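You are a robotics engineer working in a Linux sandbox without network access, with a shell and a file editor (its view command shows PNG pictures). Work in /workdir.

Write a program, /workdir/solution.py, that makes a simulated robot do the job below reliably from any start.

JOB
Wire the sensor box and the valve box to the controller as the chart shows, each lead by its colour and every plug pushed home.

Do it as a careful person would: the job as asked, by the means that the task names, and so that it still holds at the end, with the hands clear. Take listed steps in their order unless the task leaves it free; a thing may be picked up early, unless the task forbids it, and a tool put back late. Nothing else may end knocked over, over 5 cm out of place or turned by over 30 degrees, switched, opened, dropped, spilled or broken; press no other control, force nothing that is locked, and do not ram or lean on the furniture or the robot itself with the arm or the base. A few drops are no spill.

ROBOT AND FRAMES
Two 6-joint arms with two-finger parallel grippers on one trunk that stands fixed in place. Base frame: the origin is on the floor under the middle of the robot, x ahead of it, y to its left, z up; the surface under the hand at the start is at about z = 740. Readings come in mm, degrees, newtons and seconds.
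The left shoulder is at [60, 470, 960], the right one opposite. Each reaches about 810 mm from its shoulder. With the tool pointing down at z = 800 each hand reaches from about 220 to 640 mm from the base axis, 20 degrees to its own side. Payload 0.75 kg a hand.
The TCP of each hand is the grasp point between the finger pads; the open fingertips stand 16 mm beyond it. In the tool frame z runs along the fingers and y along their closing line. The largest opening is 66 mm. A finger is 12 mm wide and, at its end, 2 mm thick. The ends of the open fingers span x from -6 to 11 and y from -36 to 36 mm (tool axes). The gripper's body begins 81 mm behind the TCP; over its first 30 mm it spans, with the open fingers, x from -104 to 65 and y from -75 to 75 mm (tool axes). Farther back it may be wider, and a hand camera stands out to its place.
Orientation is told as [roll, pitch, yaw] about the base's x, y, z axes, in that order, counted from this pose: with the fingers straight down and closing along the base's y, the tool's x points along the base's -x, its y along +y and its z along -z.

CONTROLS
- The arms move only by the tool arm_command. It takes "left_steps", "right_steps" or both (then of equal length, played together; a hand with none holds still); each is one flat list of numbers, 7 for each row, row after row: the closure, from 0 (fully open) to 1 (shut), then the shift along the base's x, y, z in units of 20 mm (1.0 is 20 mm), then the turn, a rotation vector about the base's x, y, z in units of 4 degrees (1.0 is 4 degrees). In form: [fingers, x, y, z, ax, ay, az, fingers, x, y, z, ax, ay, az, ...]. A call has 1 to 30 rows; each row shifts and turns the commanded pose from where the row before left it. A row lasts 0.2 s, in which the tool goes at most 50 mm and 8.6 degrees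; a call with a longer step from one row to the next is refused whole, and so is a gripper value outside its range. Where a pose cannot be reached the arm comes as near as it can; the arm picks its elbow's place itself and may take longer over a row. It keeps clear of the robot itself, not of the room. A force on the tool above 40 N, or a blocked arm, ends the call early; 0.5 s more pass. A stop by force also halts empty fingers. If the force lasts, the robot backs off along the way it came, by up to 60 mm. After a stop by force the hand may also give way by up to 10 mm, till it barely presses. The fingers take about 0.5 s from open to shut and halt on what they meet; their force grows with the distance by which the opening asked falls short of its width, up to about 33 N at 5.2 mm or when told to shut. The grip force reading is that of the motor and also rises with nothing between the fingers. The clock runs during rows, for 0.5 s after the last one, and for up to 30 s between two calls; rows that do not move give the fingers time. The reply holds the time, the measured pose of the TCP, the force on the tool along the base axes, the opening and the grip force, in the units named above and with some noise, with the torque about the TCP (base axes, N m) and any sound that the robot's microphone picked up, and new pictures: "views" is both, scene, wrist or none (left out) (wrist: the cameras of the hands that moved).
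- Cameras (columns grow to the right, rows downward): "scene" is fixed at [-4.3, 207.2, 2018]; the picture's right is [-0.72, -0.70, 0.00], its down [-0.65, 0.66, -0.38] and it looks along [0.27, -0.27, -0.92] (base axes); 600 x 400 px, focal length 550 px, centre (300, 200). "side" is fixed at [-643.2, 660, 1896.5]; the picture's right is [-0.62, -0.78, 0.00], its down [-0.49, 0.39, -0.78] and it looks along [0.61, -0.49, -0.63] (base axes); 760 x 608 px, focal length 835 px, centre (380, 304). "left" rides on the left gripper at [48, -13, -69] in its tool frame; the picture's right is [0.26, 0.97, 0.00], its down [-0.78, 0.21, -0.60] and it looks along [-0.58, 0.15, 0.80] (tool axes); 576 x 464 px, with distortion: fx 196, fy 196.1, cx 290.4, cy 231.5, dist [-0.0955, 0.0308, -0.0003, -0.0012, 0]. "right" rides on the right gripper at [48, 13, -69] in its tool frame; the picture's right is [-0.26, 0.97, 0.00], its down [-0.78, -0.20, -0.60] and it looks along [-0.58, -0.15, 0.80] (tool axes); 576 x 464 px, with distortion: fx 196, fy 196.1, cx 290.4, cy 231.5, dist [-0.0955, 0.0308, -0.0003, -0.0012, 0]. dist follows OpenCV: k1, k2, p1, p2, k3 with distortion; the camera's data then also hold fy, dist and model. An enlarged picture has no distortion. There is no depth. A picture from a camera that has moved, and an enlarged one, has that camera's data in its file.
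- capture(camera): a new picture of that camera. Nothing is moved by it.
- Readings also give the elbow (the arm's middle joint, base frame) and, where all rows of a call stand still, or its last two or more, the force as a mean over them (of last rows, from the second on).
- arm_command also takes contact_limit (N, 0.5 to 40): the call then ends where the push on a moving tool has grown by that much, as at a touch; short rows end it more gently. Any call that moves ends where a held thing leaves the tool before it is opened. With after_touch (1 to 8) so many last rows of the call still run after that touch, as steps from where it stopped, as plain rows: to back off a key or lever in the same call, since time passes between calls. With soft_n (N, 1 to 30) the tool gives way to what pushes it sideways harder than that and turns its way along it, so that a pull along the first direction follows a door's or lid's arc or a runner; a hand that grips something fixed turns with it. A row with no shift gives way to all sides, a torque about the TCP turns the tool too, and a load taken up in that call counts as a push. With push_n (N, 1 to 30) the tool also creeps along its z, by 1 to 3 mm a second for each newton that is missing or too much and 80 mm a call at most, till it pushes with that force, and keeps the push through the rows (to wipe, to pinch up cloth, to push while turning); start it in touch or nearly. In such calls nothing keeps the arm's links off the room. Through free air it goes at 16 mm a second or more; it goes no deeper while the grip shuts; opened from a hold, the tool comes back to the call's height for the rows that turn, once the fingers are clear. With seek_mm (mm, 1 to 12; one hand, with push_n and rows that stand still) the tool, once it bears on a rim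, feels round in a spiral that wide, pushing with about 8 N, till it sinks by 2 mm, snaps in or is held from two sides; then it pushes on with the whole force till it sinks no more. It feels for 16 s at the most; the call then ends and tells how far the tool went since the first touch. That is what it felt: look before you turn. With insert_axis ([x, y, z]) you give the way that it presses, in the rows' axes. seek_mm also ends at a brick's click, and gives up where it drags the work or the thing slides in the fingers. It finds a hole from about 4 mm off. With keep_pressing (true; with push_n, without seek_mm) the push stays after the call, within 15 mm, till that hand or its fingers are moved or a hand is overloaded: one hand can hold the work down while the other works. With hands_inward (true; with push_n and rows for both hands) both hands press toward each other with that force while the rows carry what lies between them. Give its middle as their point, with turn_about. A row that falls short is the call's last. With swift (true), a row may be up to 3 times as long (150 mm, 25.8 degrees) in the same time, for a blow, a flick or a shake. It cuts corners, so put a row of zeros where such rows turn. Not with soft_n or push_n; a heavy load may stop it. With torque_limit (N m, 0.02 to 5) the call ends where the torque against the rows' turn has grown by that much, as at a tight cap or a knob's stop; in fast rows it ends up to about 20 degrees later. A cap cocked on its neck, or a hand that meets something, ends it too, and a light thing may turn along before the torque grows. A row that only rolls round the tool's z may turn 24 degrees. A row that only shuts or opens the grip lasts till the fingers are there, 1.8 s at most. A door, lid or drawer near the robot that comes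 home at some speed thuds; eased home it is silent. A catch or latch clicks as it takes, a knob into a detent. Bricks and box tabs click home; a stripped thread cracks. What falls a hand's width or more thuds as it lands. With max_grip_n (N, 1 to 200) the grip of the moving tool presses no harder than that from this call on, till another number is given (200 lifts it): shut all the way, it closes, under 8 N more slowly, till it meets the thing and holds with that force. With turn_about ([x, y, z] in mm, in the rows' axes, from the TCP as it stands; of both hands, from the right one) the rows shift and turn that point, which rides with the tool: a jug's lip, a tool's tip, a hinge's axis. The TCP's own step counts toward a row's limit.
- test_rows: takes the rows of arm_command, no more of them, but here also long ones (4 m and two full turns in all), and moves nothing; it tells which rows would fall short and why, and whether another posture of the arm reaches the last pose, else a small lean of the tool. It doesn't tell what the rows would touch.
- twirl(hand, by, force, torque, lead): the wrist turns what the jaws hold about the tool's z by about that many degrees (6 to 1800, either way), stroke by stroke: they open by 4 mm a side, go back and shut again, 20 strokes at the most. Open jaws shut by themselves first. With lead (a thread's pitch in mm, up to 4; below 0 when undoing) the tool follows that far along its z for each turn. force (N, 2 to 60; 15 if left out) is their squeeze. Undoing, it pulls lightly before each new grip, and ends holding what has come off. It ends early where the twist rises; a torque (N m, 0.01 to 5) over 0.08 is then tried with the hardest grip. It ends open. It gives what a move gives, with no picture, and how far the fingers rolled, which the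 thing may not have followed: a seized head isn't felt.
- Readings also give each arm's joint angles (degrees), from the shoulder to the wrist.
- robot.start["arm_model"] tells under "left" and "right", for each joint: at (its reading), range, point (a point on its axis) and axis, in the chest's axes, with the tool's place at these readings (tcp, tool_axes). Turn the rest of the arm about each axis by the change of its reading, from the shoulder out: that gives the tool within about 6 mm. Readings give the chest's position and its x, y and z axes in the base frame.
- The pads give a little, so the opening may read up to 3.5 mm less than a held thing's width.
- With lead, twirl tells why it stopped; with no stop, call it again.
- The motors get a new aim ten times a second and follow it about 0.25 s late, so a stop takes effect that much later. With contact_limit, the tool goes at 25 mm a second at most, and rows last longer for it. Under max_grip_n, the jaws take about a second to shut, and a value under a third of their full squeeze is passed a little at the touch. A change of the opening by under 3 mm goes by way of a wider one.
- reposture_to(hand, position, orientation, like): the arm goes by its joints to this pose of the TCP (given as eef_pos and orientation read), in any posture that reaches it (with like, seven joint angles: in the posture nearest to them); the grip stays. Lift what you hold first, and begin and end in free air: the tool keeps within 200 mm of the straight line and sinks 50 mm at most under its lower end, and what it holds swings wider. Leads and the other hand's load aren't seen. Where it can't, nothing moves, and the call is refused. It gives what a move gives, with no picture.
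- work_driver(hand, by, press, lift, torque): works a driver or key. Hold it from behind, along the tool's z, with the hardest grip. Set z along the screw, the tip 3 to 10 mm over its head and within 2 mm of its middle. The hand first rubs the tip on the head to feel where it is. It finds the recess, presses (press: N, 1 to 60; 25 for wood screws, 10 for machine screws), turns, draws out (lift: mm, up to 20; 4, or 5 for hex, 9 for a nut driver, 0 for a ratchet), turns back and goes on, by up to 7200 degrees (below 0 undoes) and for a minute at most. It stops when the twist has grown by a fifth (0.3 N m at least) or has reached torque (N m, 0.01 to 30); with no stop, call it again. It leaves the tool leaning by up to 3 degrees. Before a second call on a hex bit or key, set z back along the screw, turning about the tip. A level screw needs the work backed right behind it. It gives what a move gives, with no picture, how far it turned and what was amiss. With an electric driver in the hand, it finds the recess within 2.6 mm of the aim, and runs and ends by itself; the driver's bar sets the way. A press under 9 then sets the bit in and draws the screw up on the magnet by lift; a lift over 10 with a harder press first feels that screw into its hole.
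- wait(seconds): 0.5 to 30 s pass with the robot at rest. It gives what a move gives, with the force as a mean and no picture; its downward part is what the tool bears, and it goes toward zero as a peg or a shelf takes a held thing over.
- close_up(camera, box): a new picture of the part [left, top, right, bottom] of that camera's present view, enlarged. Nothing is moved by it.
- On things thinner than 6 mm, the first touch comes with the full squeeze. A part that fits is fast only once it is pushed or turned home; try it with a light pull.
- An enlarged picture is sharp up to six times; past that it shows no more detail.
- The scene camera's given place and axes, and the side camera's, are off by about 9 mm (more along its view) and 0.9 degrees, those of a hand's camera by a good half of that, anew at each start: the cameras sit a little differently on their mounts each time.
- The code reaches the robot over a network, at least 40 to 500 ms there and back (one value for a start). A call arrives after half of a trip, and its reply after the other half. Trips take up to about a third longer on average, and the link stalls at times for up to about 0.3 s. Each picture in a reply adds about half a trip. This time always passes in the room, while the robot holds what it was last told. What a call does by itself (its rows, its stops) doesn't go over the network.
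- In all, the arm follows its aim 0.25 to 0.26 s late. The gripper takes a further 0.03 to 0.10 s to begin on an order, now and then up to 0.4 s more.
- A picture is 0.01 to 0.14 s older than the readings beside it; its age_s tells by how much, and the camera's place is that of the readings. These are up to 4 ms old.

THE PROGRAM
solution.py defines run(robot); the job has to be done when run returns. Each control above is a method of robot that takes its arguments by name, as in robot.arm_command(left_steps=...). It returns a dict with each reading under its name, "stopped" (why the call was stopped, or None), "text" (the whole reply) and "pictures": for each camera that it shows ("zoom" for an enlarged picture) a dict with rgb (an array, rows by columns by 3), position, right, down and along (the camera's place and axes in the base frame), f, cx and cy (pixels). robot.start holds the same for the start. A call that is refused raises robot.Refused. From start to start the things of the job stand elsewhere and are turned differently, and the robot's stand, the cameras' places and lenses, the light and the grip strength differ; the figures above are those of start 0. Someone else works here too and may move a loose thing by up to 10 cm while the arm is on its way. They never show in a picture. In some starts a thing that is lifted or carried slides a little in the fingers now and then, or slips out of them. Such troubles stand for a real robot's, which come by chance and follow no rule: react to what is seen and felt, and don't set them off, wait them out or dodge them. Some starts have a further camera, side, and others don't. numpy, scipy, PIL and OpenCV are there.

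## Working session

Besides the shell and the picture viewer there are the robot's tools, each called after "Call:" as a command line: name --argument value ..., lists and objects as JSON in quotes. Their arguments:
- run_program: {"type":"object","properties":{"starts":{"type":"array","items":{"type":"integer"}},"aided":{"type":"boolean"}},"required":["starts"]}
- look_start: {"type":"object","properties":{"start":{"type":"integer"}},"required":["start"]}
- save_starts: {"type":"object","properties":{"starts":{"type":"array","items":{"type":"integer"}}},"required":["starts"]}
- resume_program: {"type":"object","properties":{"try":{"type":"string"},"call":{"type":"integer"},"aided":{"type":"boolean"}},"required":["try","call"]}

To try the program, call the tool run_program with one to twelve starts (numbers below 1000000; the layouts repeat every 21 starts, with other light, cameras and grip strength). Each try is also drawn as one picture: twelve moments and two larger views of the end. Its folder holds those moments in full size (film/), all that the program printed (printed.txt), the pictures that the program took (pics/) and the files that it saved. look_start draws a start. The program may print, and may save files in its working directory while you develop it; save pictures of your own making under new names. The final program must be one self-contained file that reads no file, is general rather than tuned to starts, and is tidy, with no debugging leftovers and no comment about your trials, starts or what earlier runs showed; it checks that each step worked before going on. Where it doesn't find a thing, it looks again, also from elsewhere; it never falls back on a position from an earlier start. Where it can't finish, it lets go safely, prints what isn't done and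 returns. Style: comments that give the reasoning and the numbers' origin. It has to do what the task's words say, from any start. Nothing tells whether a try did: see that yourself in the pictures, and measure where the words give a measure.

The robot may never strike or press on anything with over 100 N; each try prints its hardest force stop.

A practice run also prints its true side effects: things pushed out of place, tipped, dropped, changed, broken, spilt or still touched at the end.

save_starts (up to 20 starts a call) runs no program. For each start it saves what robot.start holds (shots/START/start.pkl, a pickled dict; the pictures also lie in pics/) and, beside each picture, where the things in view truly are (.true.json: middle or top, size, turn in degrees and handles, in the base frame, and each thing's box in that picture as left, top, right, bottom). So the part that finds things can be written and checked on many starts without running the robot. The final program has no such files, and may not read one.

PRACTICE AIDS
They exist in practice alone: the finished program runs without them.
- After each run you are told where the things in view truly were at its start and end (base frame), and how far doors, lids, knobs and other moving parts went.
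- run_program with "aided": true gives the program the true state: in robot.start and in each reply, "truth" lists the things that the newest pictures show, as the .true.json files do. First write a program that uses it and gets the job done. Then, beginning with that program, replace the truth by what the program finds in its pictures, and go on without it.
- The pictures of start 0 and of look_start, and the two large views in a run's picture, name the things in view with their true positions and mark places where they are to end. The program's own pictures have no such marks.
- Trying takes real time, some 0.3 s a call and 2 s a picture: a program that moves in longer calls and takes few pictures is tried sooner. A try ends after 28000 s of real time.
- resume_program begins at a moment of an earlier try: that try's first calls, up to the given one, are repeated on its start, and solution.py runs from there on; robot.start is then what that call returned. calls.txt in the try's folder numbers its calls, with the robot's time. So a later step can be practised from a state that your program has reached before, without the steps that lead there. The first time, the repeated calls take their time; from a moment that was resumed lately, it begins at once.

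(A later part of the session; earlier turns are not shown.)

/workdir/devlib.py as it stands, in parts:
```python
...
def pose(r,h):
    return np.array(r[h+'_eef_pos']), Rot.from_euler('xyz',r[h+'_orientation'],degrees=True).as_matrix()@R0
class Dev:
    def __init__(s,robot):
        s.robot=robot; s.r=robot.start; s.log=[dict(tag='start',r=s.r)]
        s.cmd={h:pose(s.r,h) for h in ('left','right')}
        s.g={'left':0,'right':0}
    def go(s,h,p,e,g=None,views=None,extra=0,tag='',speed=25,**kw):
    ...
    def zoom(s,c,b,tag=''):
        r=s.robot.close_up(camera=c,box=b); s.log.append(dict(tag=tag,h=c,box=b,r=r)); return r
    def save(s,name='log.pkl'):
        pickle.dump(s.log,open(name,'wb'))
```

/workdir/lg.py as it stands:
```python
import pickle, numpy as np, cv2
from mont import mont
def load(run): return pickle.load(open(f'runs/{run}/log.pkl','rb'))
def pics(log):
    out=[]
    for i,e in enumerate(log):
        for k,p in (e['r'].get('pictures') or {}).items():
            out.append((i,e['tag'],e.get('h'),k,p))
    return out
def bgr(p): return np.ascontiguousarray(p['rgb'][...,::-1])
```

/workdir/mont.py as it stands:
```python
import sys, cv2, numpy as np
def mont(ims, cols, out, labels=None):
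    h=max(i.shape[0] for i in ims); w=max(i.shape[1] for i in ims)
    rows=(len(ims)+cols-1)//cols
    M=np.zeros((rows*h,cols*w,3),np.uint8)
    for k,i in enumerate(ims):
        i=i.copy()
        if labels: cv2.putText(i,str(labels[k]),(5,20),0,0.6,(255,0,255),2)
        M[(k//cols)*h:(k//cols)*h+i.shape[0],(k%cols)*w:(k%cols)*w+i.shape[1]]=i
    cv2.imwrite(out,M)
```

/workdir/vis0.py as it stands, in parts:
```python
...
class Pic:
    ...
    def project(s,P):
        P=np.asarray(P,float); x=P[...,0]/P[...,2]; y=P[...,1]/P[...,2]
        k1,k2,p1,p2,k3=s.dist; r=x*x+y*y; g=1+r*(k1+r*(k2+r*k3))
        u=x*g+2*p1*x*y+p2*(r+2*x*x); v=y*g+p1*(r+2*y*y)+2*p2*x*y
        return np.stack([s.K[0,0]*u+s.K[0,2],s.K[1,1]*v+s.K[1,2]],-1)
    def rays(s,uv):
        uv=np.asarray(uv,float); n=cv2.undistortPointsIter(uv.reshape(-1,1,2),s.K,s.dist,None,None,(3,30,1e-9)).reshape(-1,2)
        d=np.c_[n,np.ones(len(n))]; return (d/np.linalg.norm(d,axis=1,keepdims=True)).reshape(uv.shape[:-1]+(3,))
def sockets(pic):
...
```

View /workdir/v/a.png

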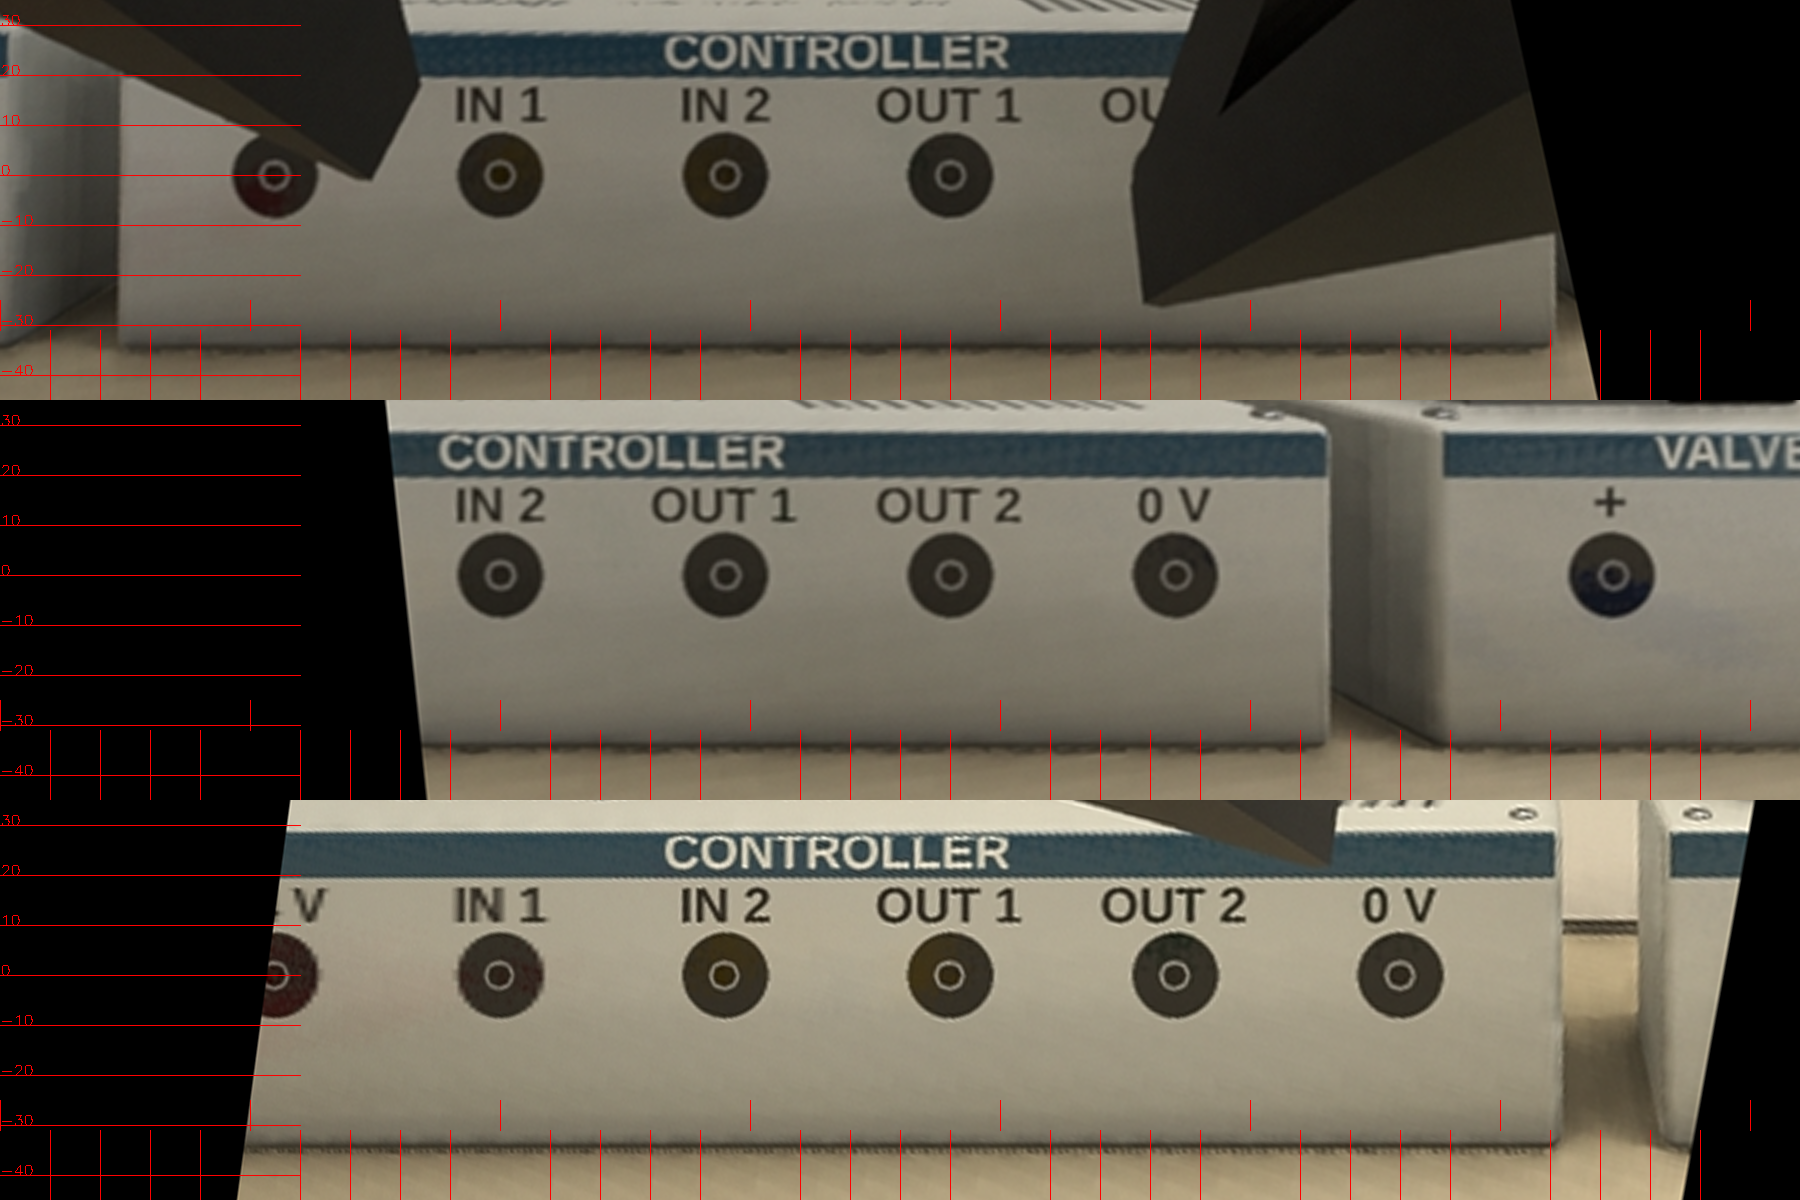

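```bash
cd /workdir
sed -i 's/^        print(.GO.*$/        s.txt.append(" ".join(map(str,["GO",tag,h,np.round(p,1).tolist(),e,"->",r["time_s"],r[h+"_eef_pos"],r[h+"_orientation"],r[h+"_wrist_force"],r[h+"_gripper_width"],r[h+"_grasp_force"],r["stopped"]])))/; s/s.robot=robot; /s.robot=robot; s.txt=[]; /; s/pickle.dump(s.log,open(name,.wb.))/pickle.dump(s.log,open(name,"wb")); open("log.txt","w").write("\\n".join(s.txt))/' devlib.py
cat devlib.py vis0.py > solution.py; cat >> solution.py <<'E'
def run(robot):
    d=Dev(robot); h='left'
    d.go('right',[300,-400,1000],[0,0,0])
    # side views of the yellow plug at (402,134)
    for p,e in (([402,100,790],[0,0,-67]),([390,130,790],[0,0,23])):
        r=d.go(h,p,e,views='wrist',tag='side',extra=2)
        pic=Pic(r['pictures'][h])
        rgb=pic.rgb.astype(int); m=((rgb[...,0]-rgb[...,2]>80)&(rgb[...,1]-rgb[...,2]>60)).astype(np.uint8)
        dt=cv2.distanceTransform(m,cv2.DIST_L2,3); dt[:120]*=.3
        v,u=np.unravel_index(cv2.GaussianBlur(dt,(0,0),4).argmax(),dt.shape)
        u=int(np.clip(u,75,500));v=int(np.clip(v,60,400))
        d.zoom(h,[u-75,v-60,u+75,v+60],'side')
    p=np.array([430.,60,810])
    d.go(h,p,[0,-30,5],views='wrist',tag='step',extra=2)
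    for k in range(3): d.go(h,p,[0,-30,5],views='wrist',tag='step',extra=1)
    for ax in (1,2,0):
        for st in [3]*4+[-3]*8+[3]*4:
            p[ax]+=st
            d.go(h,p,[0,-30,5],views='wrist',tag='step',extra=1)
    d.save()
E
```

```text
(no output)
```

Call:
run_program --starts '[1]' --aided true

```text
start 1: the program ran to its end; ended at 74 s after 57 calls; force stops 0; side effects: none; picture: runs/005_start1/film.png
truly, at the start (base frame, mm): red lab lead middle [349.0, 183.0, 743.0]; red lab plug middle [428.0, 258.0, 746.0], turned -63.0 degrees; red lab plug middle [456.0, 204.0, 746.0], turned -63.0 degrees; yellow lab lead middle [317.0, 67.0, 743.0]; yellow lab plug middle [402.0, 134.0, 746.0], turned -67.0 degrees; yellow lab plug middle [425.0, 79.0, 746.0], turned -67.0 degrees; green lab lead middle [275.0, -2.0, 744.0]; green lab plug middle [382.0, 12.0, 746.0], turned -99.0 degrees; green lab plug middle [375.0, -49.0, 746.0], turned -97.0 degrees; blue lab lead middle [350.0, -212.0, 743.0]; blue lab plug middle [452.0, -176.0, 746.0], turned -86.0 degrees; blue lab plug middle [455.0, -235.0, 746.0], turned -86.0 degrees
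truly, at the end (base frame, mm): red lab lead middle [349.0, 183.0, 743.0]; red lab plug middle [428.0, 258.0, 746.0], turned -63.0 degrees; red lab plug middle [456.0, 204.0, 746.0], turned -63.0 degrees; yellow lab lead middle [317.0, 67.0, 743.0]; yellow lab plug middle [402.0, 134.0, 746.0], turned -67.0 degrees; yellow lab plug middle [425.0, 79.0, 746.0], turned -67.0 degrees; green lab lead middle [275.0, -2.0, 744.0]; green lab plug middle [382.0, 12.0, 746.0], turned -99.0 degrees; green lab plug middle [375.0, -49.0, 746.0], turned -97.0 degrees; blue lab lead middle [350.0, -212.0, 743.0]; blue lab plug middle [452.0, -176.0, 746.0], turned -86.0 degrees; blue lab plug middle [455.0, -235.0, 746.0], turned -86.0 degrees; wiring chart middle [753.0, 12.0, 873.0], turned -93.0 degrees; orange t-shirt middle [439.0, -623.0, 764.0], its own corners (two of the hem, then the upper outer ends) [[371.0, -634.0, 741.0], [396.0, -632.0, 742.0], [472.0, -669.0, 741.0], [364.0, -514.0, 741.0]], the middle of its top edge [485.0, -574.0, 742.0], 21% lying open
```

```bash
cd /workdir; python3 -c "
from lg import *
P=pics(load('005_start1'))
ims=[bgr(x[4]) for x in P if x[1]=='side']+[bgr([x for x in P if x[1]=='step'][0][4])]
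mont(ims,3,'v/a.png')
"
```

```text
(no output)
```

View /workdir/v/a.png

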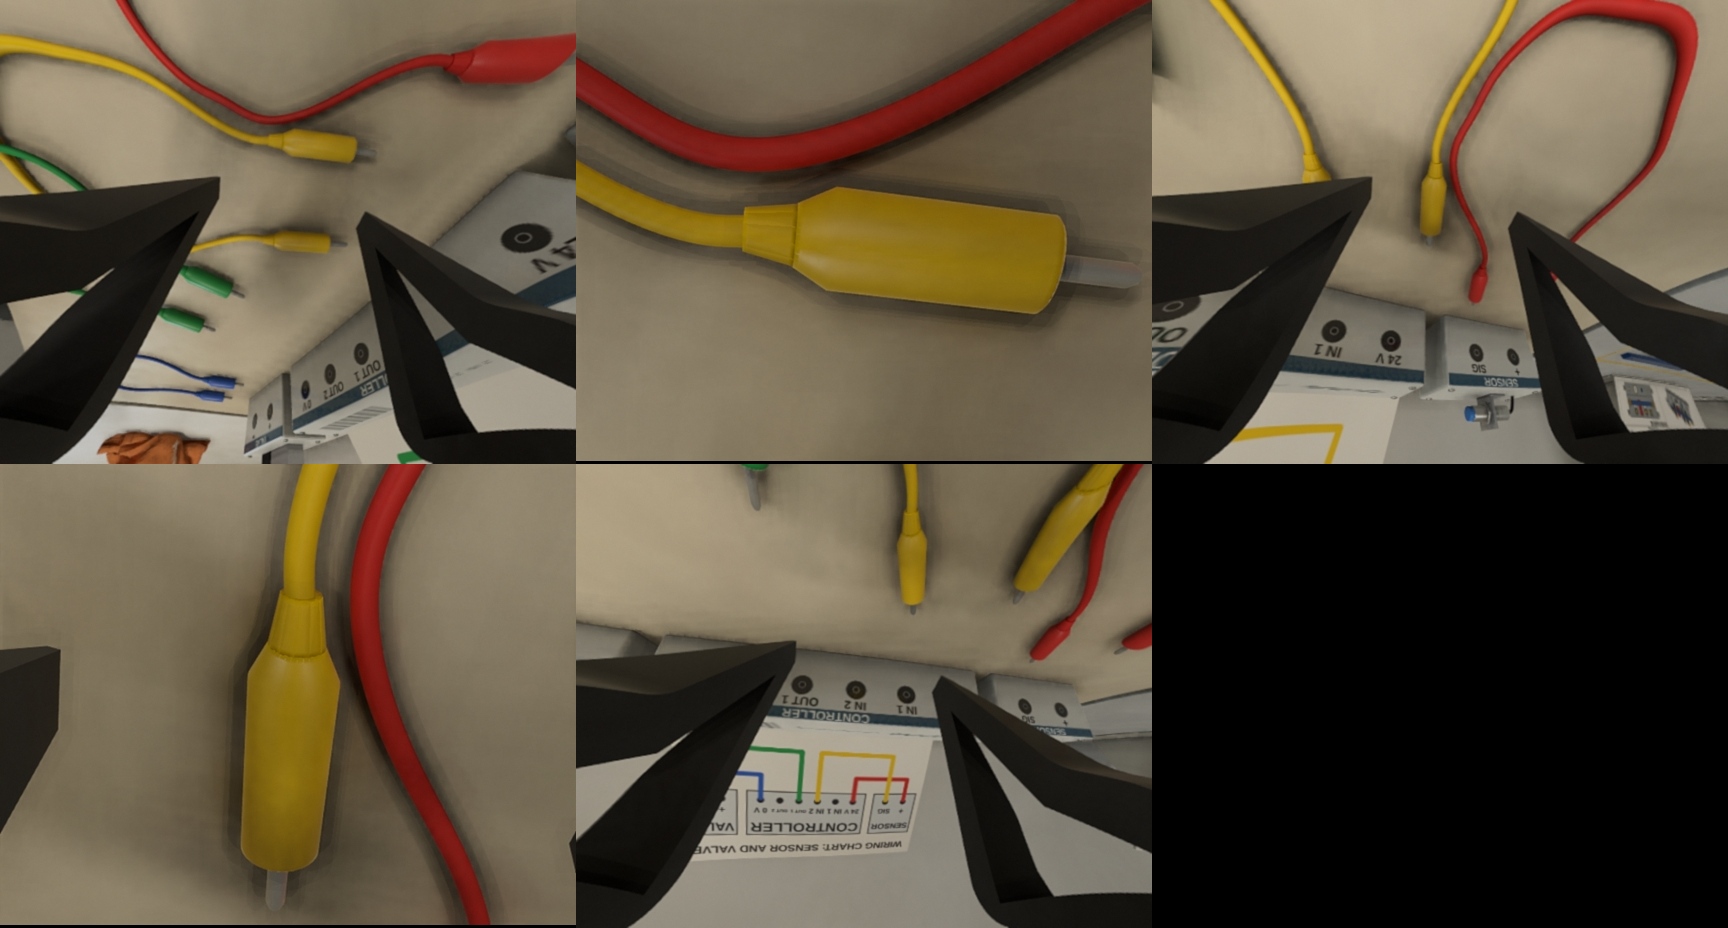

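```bash
cd /workdir; cat > t2.py <<'E'
from lg import *; from vis0 import *
np.set_printoptions(precision=2,suppress=True,linewidth=200)
P=[x for x in pics(load('005_start1')) if x[1]=='side' and x[3]=='zoom']
pic=Pic(P[0][4]); rgb=pic.rgb.astype(np.float32)
f=rgb[...,1]-1.22*rgb[...,2]
up=cv2.resize(f,None,fx=4,fy=4,interpolation=cv2.INTER_CUBIC)
m=(up>0.5*np.median(f[230:270,300:450])).astype(np.uint8)
c=max(cv2.findContours(m,cv2.RETR_EXTERNAL,cv2.CHAIN_APPROX_NONE)[0],key=len)[:,0]; c=(c+.5)/4-.5
d=pic.rays(c)
sel=(c[:,0]>275)&(c[:,0]<440)
def sr(x,d):
    o=x[:3]; a=np.array([1,x[3],x[4]]); a/=np.linalg.norm(a)
    n=np.cross(d,a); nn=np.linalg.norm(n,axis=1); r=(n@o)/nn
    s=((d@a)*(d@o)-o@a)/nn**2
    return s,r
o0=pic.rays(np.array([[380,250.]]))[0]*90
s=least_squares(lambda x:np.r_[abs(sr(x,d[sel])[1])-6,x[0]-o0[0]],np.r_[o0,.1,0])
print(s.x,np.std(s.fun)); x=s.x
a=np.array([1,x[3],x[4]]); a/=np.linalg.norm(a); print('axis',pic.R@a)
side=np.cross(a,x[:3]); side/=np.linalg.norm(side)
ss,rr=np.meshgrid(np.arange(-40,32,.05),np.arange(-9,9,.05))
uv=pic.project(x[:3]+ss[...,None]*a+rr[...,None]*side).astype(np.float32)
im=cv2.remap(bgr(P[0][4]),uv[...,0],uv[...,1],cv2.INTER_CUBIC)
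for k in range(-40,32): cv2.line(im,((k+40)*20,0),((k+40)*20,30 if k%5==0 else 12),(0,0,255),1); (k%5==0) and cv2.putText(im,str(k),((k+40)*20,45),0,.5,(0,0,255))
cv2.imwrite('v/a.png',im)
S,R=sr(x,d)
for k in np.arange(-34,19,1.):
    q=(S>=k-.2)&(S<k+.2)
    if q.any() and (k<-13 or k>11): print(k,R[q].max().round(2),R[q].min().round(2),end=' | ')
print('foot of camera on axis',-x[:3]@a, 'dist',np.linalg.norm(np.cross(a,x[:3])))
# steps
log=load('005_start1')
def cand(pic):
    o=[]
    for E in sockets(pic):
        d=pic.rays(E); c=d.mean(0); c/=np.linalg.norm(c)
        w=pic.R@c; hz=np.cross(w,[0,0,1.]);hz/=np.linalg.norm(hz); vt=np.cross(hz,w)
        q=np.c_[(d@pic.R.T)@hz,(d@pic.R.T)@vt]
        (_,_),(a,b),t=cv2.fitEllipse((q*1000).astype(np.float32))
        P=pic.p+w*17/max(a,b)*1000
        if 440<P[0]<620 and 720<P[2]<830 and -30<P[1]<150: o.append((P,d))
    return sorted(o,key=lambda p:-p[0][1])
for e in log:
    if e['tag']!='step': continue
    pic=Pic(e['r']['pictures']['left']); C=cand(pic)
    ys=[-45*round((128-c[0][1])/45) for c in C]
    def res(x):
        R=pic.R.T@Rot.from_rotvec([x[0],np.radians(2.6),x[2]]).as_matrix(); t=pic.R.T@(x[3:6]-pic.p); out=[[x[1]]]
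        for (P,d),y in zip(C,ys):
            o=-R.T@t; D=d@R; p=o+D*(-o[0]/D[:,:1])
            out.append(np.hypot(p[:,1]-y,p[:,2])-8.5)
        return np.concatenate(out)
    s=least_squares(res,np.r_[0,0,0,C[0][0]]); X=s.x
    print(e['cmd'][0],np.array(e['r']['left_eef_pos'])-e['cmd'][0],e['r']['left_orientation'],len(C),'IN2',X[3:6]+Rot.from_rotvec(X[:3]).apply([0,-45,0]),np.degrees(X[[0,2]]))
E
python3 t2.py
```

```text
[ 15.57 -40.41  91.28   0.07   0.12] 0.013491785824734216
axis [ 0.85  0.51 -0.08]
-34.0 1.66 -2.03 | -33.0 1.51 -2.15 | -32.0 1.4 -2.27 | -31.0 1.32 -2.32 | -30.0 1.29 -2.33 | -29.0 1.33 -2.33 | -28.0 1.37 -2.28 | -27.0 1.48 -2.21 | -26.0 2.1 -2.23 | -25.0 2.66 -2.66 | -24.0 2.8 -2.84 | -23.0 2.99 -3.0 | -22.0 3.16 -3.19 | -21.0 3.33 -3.33 | -20.0 3.47 -3.51 | -19.0 3.89 -3.83 | -18.0 4.37 -4.33 | -17.0 4.87 -4.83 | -16.0 5.37 -5.33 | -15.0 5.87 -5.83 | -14.0 6.04 -5.99 | 12.0 6.0 -6.03 | 13.0 6.01 -6.0 | 14.0 6.0 -5.95 | 15.0 5.58 -5.56 | 16.0 4.3 -4.12 | foot of camera on axis -23.55151438588083 dist 98.25103537378374
[430.  60. 810.] [-2.3  5.9 -2.2] [0.4, -29.7, 4.6] 3 IN2 [502.29  76.18 772.64] [-5.78  7.5 ]
[430.  60. 810.] [-2.2  5.8 -2.2] [0.4, -29.7, 4.6] 3 IN2 [502.25  76.14 772.54] [-5.79  7.56]
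[430.  60. 810.] [-2.1  5.6 -2.1] [0.4, -29.7, 4.6] 3 IN2 [502.27  76.19 772.57] [-5.82  7.5 ]
[430.  60. 810.] [-2.1  5.4 -2.1] [0.3, -29.8, 4.6] 3 IN2 [502.24  76.14 772.51] [-5.79  7.58]
[430.  63. 810.] [-1.6  2.1 -2.2] [0.2, -29.9, 4.5] 3 IN2 [502.28  76.18 772.4 ] [-5.77  7.49]
[430.  66. 810.] [-3.5  2.3 -6. ] [0.7, -29.7, 4.2] 3 IN2 [502.81  77.29 772.67] [-5.79  7.55]
[430.  69. 810.] [-5.3  1.3 -9.3] [1.0, -29.5, 3.9] 3 IN2 [503.25  77.77 773.04] [-5.73  7.58]
[430.  72. 810.] [ -5.4   1.6 -11.8] [1.2, -29.4, 3.8] 3 IN2 [503.85  78.26 773.43] [-5.75  7.63]
[430.  69. 810.] [ -5.3   5.1 -11.5] [1.3, -29.4, 3.8] 3 IN2 [503.96  77.91 773.55] [-5.75  7.65]
[430.  66. 810.] [-3.5  6.6 -8.9] [1.1, -29.7, 4.0] 3 IN2 [503.38  77.66 773.17] [-5.77  7.56]
[430.  63. 810.] [-2.   7.3 -5.5] [0.7, -29.9, 4.4] 3 IN2 [503.08  76.76 772.85] [-5.71  7.71]
[430.  60. 810.] [-1.4  5.9 -1.8] [0.2, -30.1, 4.7] 3 IN2 [502.24  76.29 772.48] [-5.78  7.54]
[430.  57. 810.] [-0.4  6.4 -1.1] [0.0, -30.2, 5.1] 3 IN2 [502.11  75.79 772.22] [-5.78  7.55]
[430.  54. 810.] [-1.4  5.5 -1.5] [0.0, -30.1, 5.1] 3 IN2 [501.35  75.77 771.75] [-5.76  7.42]
[430.  51. 810.] [-1.   6.3 -1.3] [0.1, -30.1, 5.1] 3 IN2 [501.17  75.67 771.46] [-5.75  7.48]
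[430.  48. 810.] [-0.3  6.5 -1.7] [0.0, -30.1, 5.1] 3 IN2 [500.9   75.48 771.34] [-5.8   7.46]
[430.  51. 810.] [-0.8  3.3 -2.1] [0.0, -30.1, 5.0] 3 IN2 [501.14  75.58 771.28] [-5.84  7.35]
[430.  54. 810.] [-2.6  2.4 -6. ] [0.4, -29.9, 4.5] 3 IN2 [501.38  76.46 771.42] [-5.77  7.52]
[430.  57. 810.] [ -4.3   2.1 -10.1] [0.9, -29.7, 3.9] 3 IN2 [501.91  77.48 771.75] [-5.69  7.59]
[430.  60. 810.] [ -5.1   1.4 -12. ] [1.1, -29.6, 3.6] 3 IN2 [502.38  77.92 771.75] [-5.74  7.61]
[430.  60. 813.] [ -4.8   1.3 -11.9] [0.9, -29.7, 3.7] 3 IN2 [502.22  77.41 771.85] [-5.74  7.5 ]
[430.  60. 816.] [ -4.7   1.6 -12.4] [0.9, -29.8, 3.9] 3 IN2 [502.1   77.07 772.22] [-5.77  7.5 ]
[430.  60. 819.] [ -4.8   2.3 -13.6] [0.9, -29.7, 4.1] 3 IN2 [502.02  76.93 771.99] [-5.75  7.5 ]
[430.  60. 822.] [ -5.2   2.6 -14.9] [1.1, -29.6, 4.0] 3 IN2 [502.18  76.64 772.19] [-5.71  7.59]
[430.  60. 819.] [ -5.2   2.8 -11.7] [1.1, -29.6, 4.0] 3 IN2 [502.11  76.59 772.22] [-5.72  7.58]
[430.  60. 816.] [-4.8  1.8 -8.3] [0.8, -29.7, 3.9] 3 IN2 [502.01  76.49 771.93] [-5.7   7.66]
[430.  60. 813.] [-4.1  0.4 -5. ] [0.5, -29.9, 3.8] 3 IN2 [501.77  76.71 771.71] [-5.74  7.56]
[430.  60. 810.] [-3.6  0.  -1.8] [0.1, -30.1, 4.1] 3 IN2 [501.83  76.37 771.63] [-5.72  7.6 ]
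[430.  60. 807.] [-3.2 -0.2  0.9] [-0.3, -30.3, 4.4] 3 IN2 [501.68  76.37 771.63] [-5.78  7.52]
[430.  60. 804.] [-2.7 -0.8  3.1] [-0.4, -30.4, 4.4] 3 IN2 [501.81  76.5  771.57] [-5.84  7.42]
[430.  60. 801.] [-2.8 -0.5  2.3] [-0.3, -30.3, 4.4] 3 IN2 [501.71  77.06 771.46] [-5.74  7.55]
[430.  60. 798.] [-2.9 -0.6  2.4] [-0.3, -30.3, 4.4] 3 IN2 [501.76  77.66 771.69] [-5.78  7.6 ]
[430.  60. 801.] [-3.   0.3 -1.2] [-0.2, -30.3, 4.4] 3 IN2 [502.02  77.88 771.77] [-5.81  7.56]
[430.  60. 804.] [-3.4  1.2 -4.2] [0.1, -30.1, 4.5] 3 IN2 [502.28  77.67 772.12] [-5.8   7.53]
[430.  60. 807.] [-3.9  2.  -7.3] [0.4, -30.0, 4.3] 3 IN2 [502.32  77.74 772.05] [-5.7   7.61]
[430.  60. 810.] [ -4.4   3.4 -10.6] [0.8, -29.8, 4.1] 3 IN2 [502.26  77.68 772.05] [-5.74  7.56]
[433.  60. 810.] [-6.3  4.  -9.9] [1.0, -29.7, 4.0] 3 IN2 [502.53  77.45 772.2 ] [-5.75  7.55]
[436.  60. 810.] [-6.2  4.2 -8.4] [0.8, -29.7, 4.0] 3 IN2 [502.57  76.77 772.43] [-5.78  7.59]
[439.  60. 810.] [-6.5  4.  -6.2] [0.6, -29.8, 4.2] 3 IN2 [502.57  76.04 772.4 ] [-5.78  7.6 ]
[442.  60. 810.] [-7.3  2.7 -3.8] [0.3, -29.9, 4.3] 3 IN2 [502.33  75.5  772.51] [-5.79  7.6 ]
[439.  60. 810.] [-3.8  2.8 -3.5] [0.3, -30.0, 4.4] 3 IN2 [502.4   75.44 772.48] [-5.84  7.52]
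[436.  60. 810.] [-0.8  2.8 -3.5] [0.3, -30.0, 4.4] 3 IN2 [502.4   75.36 772.5 ] [-5.84  7.51]
[433.  60. 810.] [ 0.1  4.4 -6. ] [0.6, -29.9, 4.4] 3 IN2 [502.64  76.09 772.67] [-5.81  7.53]
[430.  60. 810.] [-0.2  5.1 -9. ] [0.8, -29.8, 4.3] 3 IN2 [502.68  76.68 772.59] [-5.77  7.56]
[427.  60. 810.] [ -0.2   5.5 -10.9] [1.0, -29.7, 4.2] 3 IN2 [502.68  77.7  772.8 ] [-5.74  7.54]
[424.  60. 810.] [  0.3   6.6 -10.6] [1.2, -29.6, 4.1] 3 IN2 [502.62  77.96 772.59] [-5.79  7.49]
[421.  60. 810.] [ -0.2   6.5 -11.4] [1.2, -29.6, 4.1] 3 IN2 [502.63  78.37 772.17] [-5.75  7.56]
[418.  60. 810.] [  0.1   6.3 -11.6] [1.1, -29.6, 4.1] 3 IN2 [502.68  79.11 772.08] [-5.72  7.57]
[421.  60. 810.] [ -3.    6.2 -11.5] [1.1, -29.6, 4.1] 3 IN2 [502.56  79.16 772.1 ] [-5.71  7.58]
[424.  60. 810.] [ -5.9   6.2 -11.2] [1.1, -29.6, 4.0] 3 IN2 [502.6   78.61 772.11] [-5.73  7.54]
[427.  60. 810.] [-6.4  4.9 -8.8] [0.8, -29.8, 4.0] 3 IN2 [502.48  78.2  771.98] [-5.73  7.48]
[430.  60. 810.] [-5.9  3.4 -5.8] [0.5, -29.9, 4.3] 3 IN2 [502.24  77.6  771.86] [-5.8   7.56]
```

View /workdir/v/a.png

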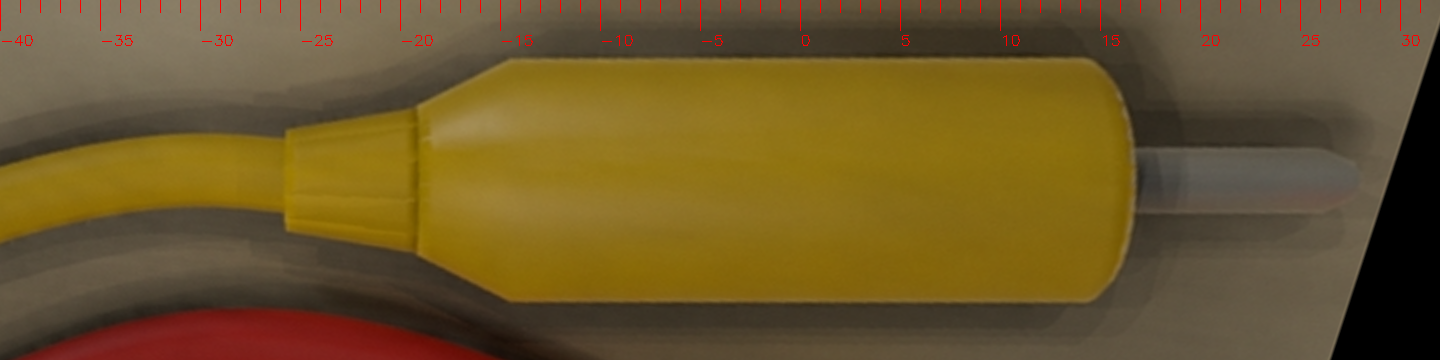

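```bash
cd /workdir
cat > kin0.py <<'E'
import numpy as np
from scipy.spatial.transform import Rotation as Rot
J=[0,1,3,4,5,6]
class Kin:
    def __init__(s,m):
        s.q0=np.radians(m['at'])[J]; s.pt=np.array(m['point'])[J]+[0,0,960.]; a=np.array(m['axis'])[J]; s.ax=a/np.linalg.norm(a,axis=1,keepdims=True)
        s.p=np.array(m['tcp'])+[0,0,960.]; U,_,V=np.linalg.svd(np.array(m['tool_axes']).T); s.R=U@V
    def fk(s,q,jac=False):
        R=np.eye(3); t=np.zeros(3); A=[];P=[]
        for k in range(6):
            A.append(R@s.ax[k]); P.append(R@s.pt[k]+t)
            Q=Rot.from_rotvec(s.ax[k]*(q[k]-s.q0[k])).as_matrix()
            t=t+R@(s.pt[k]-Q@s.pt[k]); R=R@Q
        p=R@s.p+t
        if jac: return p,R@s.R,np.r_[np.cross(A,p-np.array(P)).T,np.array(A).T]
        return p,R@s.R
    def ik(s,p,R,q):
        q=np.array(q)
        for i in range(30):
            p1,R1,Jc=s.fk(q,True); e=np.r_[p-p1,Rot.from_matrix(R@R1.T).as_rotvec()]
            if np.abs(e).max()<1e-7: break
            q=q+np.linalg.solve(Jc,e)
        return q
E
cat > t3.py <<'E'
from lg import *; from vis0 import *; from kin0 import *; from devlib import pose
np.set_printoptions(precision=2,suppress=True,linewidth=200)
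log=load('005_start1'); K=Kin(log[0]['r']['arm_model']['left'])
prev=None
for e in log:
    if e.get('h')!='left' or 'cmd' not in e: continue
    r=e['r']; q=np.radians(r['left_joint angles'])[J]; p,R=pose(r,'left')
    pf,Rf=K.fk(q); qr=K.ik(p,R,q); qc=K.ik(*e['cmd'],q)
    print('dq',np.degrees(qr-prev) if prev is not None else np.zeros(6),'cmd-read',np.degrees(qc-qr),'F',r['left_wrist_force'], 'fk',pf-p if prev is None else '')
    prev=qr
E
python3 t3.py | sed 's/  */ /g' | head -42
```

```text
dq [0. 0. 0. 0. 0. 0.] cmd-read [ 0.09 0.25 -0.9 -1.36 -0.52 0.58] F [-2.9, 3.7, 0.5] fk [ 0.08 -0.29 0.26]
dq [-0.78 -4.39 9.8 -1.99 -5.97 89.88] cmd-read [-0.54 -0.35 -1.02 0.7 0.73 -0.76] F [2.7, -3.4, -1.9] fk 
dq [ 10.54 3.72 -7.01 -35.5 -6.06 14.68] cmd-read [ 0.2 0.68 -1.72 0.16 0.71 -0.04] F [-1.1, 3.5, 1.4] fk 
dq [-0. 0.02 -0.05 0.01 0.02 -0.02] cmd-read [ 0.21 0.66 -1.68 0.15 0.7 -0.02] F [-2.5, 3.7, 0.0] fk 
dq [ 0. 0.03 -0.07 0.03 0.04 -0.04] cmd-read [ 0.2 0.63 -1.61 0.13 0.66 0.01] F [-1.2, 3.2, 0.7] fk 
dq [ 0.02 -0.03 0.1 -0.16 -0.15 0.16] cmd-read [ 0.18 0.66 -1.7 0.28 0.81 -0.14] F [-1.5, 3.7, 0.4] fk 
dq [-0.03 0.02 0.03 -0.14 -0.21 0. ] cmd-read [ 0.02 0.22 -0.9 0.22 0.59 0. ] F [2.4, -2.4, 0.3] fk 
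dq [-0.01 -0.01 0.81 -0.22 -0.28 0.23] cmd-read [-0.16 -0.19 -0.88 0.23 0.45 -0.07] F [2.1, -3.0, -1.4] fk 
dq [ 0.02 0.02 0.64 -0.12 -0.36 0.13] cmd-read [-0.37 -0.63 -0.71 0.15 0.39 -0.05] F [1.8, -4.0, -1.2] fk 
dq [-0.2 -0.09 0.73 -0.23 -0.45 0.17] cmd-read [-0.36 -0.95 -0.63 0.18 0.43 -0.08] F [2.0, -4.3, -1.6] fk 
dq [-0.02 -0.04 0.02 0. 0.11 -0.03] cmd-read [-0.15 -0.5 -1.45 0.38 0.73 -0.19] F [1.0, -0.2, -0.9] fk 
dq [-0.01 0. -0.49 -0.11 0.26 0.03] cmd-read [ 0.05 -0.08 -1.77 0.7 0.89 -0.37] F [-1.1, 1.4, -0.5] fk 
dq [ 0.02 -0.04 -0.62 0.13 0.33 -0.02] cmd-read [ 0.22 0.38 -1.97 0.77 0.98 -0.51] F [-1.6, 2.6, 0.0] fk 
dq [ 0.22 0.06 -0.9 0.22 0.41 -0.07] cmd-read [ 0.2 0.74 -1.91 0.75 1. -0.58] F [-2.6, 4.0, 0.7] fk 
dq [ 0.09 0.36 -0.83 0.11 0.41 0.14] cmd-read [ 0.29 0.81 -1.93 0.83 1.01 -0.88] F [-1.7, 4.0, 0.5] fk 
dq [ 0.31 0.51 -0.95 0.35 0.52 -0.16] cmd-read [ 0.16 0.74 -1.83 0.68 0.93 -0.88] F [-3.0, 4.0, 0.7] fk 
dq [ 0.12 0.38 -0.8 0.2 0.49 -0.21] cmd-read [ 0.23 0.8 -1.9 0.69 0.87 -0.82] F [-2.5, 3.6, 1.6] fk 
dq [ 0.09 0.46 -0.81 0.19 0.23 -0.21] cmd-read [ 0.33 0.79 -1.97 0.69 1.08 -0.78] F [-2.1, 3.6, 0.8] fk 
dq [ 0.05 -0. 0.09 -0.04 -0.1 0.03] cmd-read [ 0.09 0.34 -1.18 0.54 0.74 -0.64] F [1.5, -3.5, -0.1] fk 
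dq [ 0.01 0.04 0.72 -0.15 -0.44 0.01] cmd-read [-0.1 -0.14 -1.03 0.49 0.74 -0.5 ] F [1.5, -3.3, -0.8] fk 
dq [-0.02 0.03 0.81 -0.2 -0.46 -0.04] cmd-read [-0.26 -0.6 -0.98 0.49 0.77 -0.3 ] F [1.9, -4.1, -1.1] fk 
dq [-0.08 -0.15 0.7 -0.17 -0.42 0.02] cmd-read [-0.36 -0.88 -0.84 0.46 0.77 -0.16] F [3.0, -4.8, -1.8] fk 
dq [-0.02 -0.39 0.09 0.05 0.07 -0.09] cmd-read [-0.34 -0.82 -0.98 0.61 1. -0.36] F [3.3, -4.8, -1.9] fk 
dq [ 0.02 -0.26 -0.01 0. 0.32 0.07] cmd-read [-0.36 -0.87 -1.02 0.79 0.98 -0.72] F [2.0, -3.3, -3.1] fk 
dq [-0.05 -0.25 0.04 0.24 0.25 -0.12] cmd-read [-0.32 -0.94 -1.12 0.74 1.03 -0.89] F [2.6, -5.0, -2.5] fk 
dq [ 0.02 -0.18 -0.07 0.24 0.37 -0.34] cmd-read [-0.34 -1.07 -1.12 0.69 0.97 -0.84] F [1.5, -3.2, -1.6] fk 
dq [-0.01 -0.05 0.05 -0. -0.01 -0.01] cmd-read [-0.32 -0.71 -1.11 0.51 0.67 -0.54] F [1.3, -1.5, -1.1] fk 
dq [-0.01 -0.05 0.05 -0.08 -0.36 -0.04] cmd-read [-0.31 -0.34 -1.1 0.4 0.73 -0.21] F [0.5, -1.4, -1.7] fk 
dq [ 0.01 0.04 -0.06 -0.2 -0.34 0.05] cmd-read [-0.32 -0.06 -0.98 0.42 0.76 0.03] F [1.0, -1.5, -0.2] fk 
dq [-0.01 -0.06 0.15 -0.28 -0.35 0.48] cmd-read [-0.31 0.32 -1.08 0.51 0.81 -0.16] F [0.4, -0.2, 0.4] fk 
dq [-0.01 -0.04 0.23 -0.34 -0.42 0.56] cmd-read [-0.3 0.68 -1.26 0.66 0.94 -0.44] F [0.2, -1.4, 1.7] fk 
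dq [ 0. 0.16 -0.09 -0.16 -0.16 0.14] cmd-read [-0.3 0.85 -1.13 0.63 0.81 -0.29] F [-0.1, -0.4, 1.2] fk 
dq [-0.02 0.42 -0. -0.11 -0.24 0.24] cmd-read [-0.28 0.76 -1.1 0.54 0.76 -0.24] F [-0.2, -1.1, 1.2] fk 
dq [ 0.02 0.33 0.02 -0.2 -0.27 0.3 ] cmd-read [-0.3 0.76 -1.09 0.54 0.74 -0.25] F [-0.5, 0.2, 0.8] fk 
dq [-0.03 -0.02 0.17 -0.1 -0.04 0.11] cmd-read [-0.27 0.45 -1.28 0.83 1.06 -0.65] F [-0.7, -0.9, 0.9] fk 
dq [-0.01 0.02 -0.13 0.3 0.44 -0.17] cmd-read [-0.26 0.09 -1.19 0.73 0.91 -0.76] F [0.0, -0.3, -0.1] fk 
dq [ 0.01 -0.04 0.06 0.1 0.19 -0.23] cmd-read [-0.26 -0.2 -1.28 0.82 1.01 -0.83] F [0.7, -1.6, -0.5] fk 
dq [-0.04 -0.04 0.08 0.22 0.27 -0.34] cmd-read [-0.22 -0.47 -1.4 0.79 1.03 -0.77] F [1.9, -2.4, -1.4] fk 
dq [-0.15 0.02 -0.24 0.24 0.26 -0.47] cmd-read [-0.36 -0.22 -1.72 0.72 0.85 -0.77] F [-0.6, 0.9, -0.7] fk 
dq [-0.35 -0.02 -0.31 0.22 -0.11 -0.6 ] cmd-read [-0.3 0.08 -1.96 0.65 1.03 -0.65] F [-3.0, 1.9, -0.7] fk 
dq [-0.24 -0.02 -0.42 0.13 0.13 -0.31] cmd-read [-0.35 0.39 -2.1 0.68 0.99 -0.81] F [-1.4, 2.3, -0.2] fk 
dq [-0.15 -0.01 -0.49 0.18 0.07 -0.38] cmd-read [-0.48 0.69 -2.19 0.67 1.01 -0.91] F [-2.1, 3.7, 0.5] fk 
```

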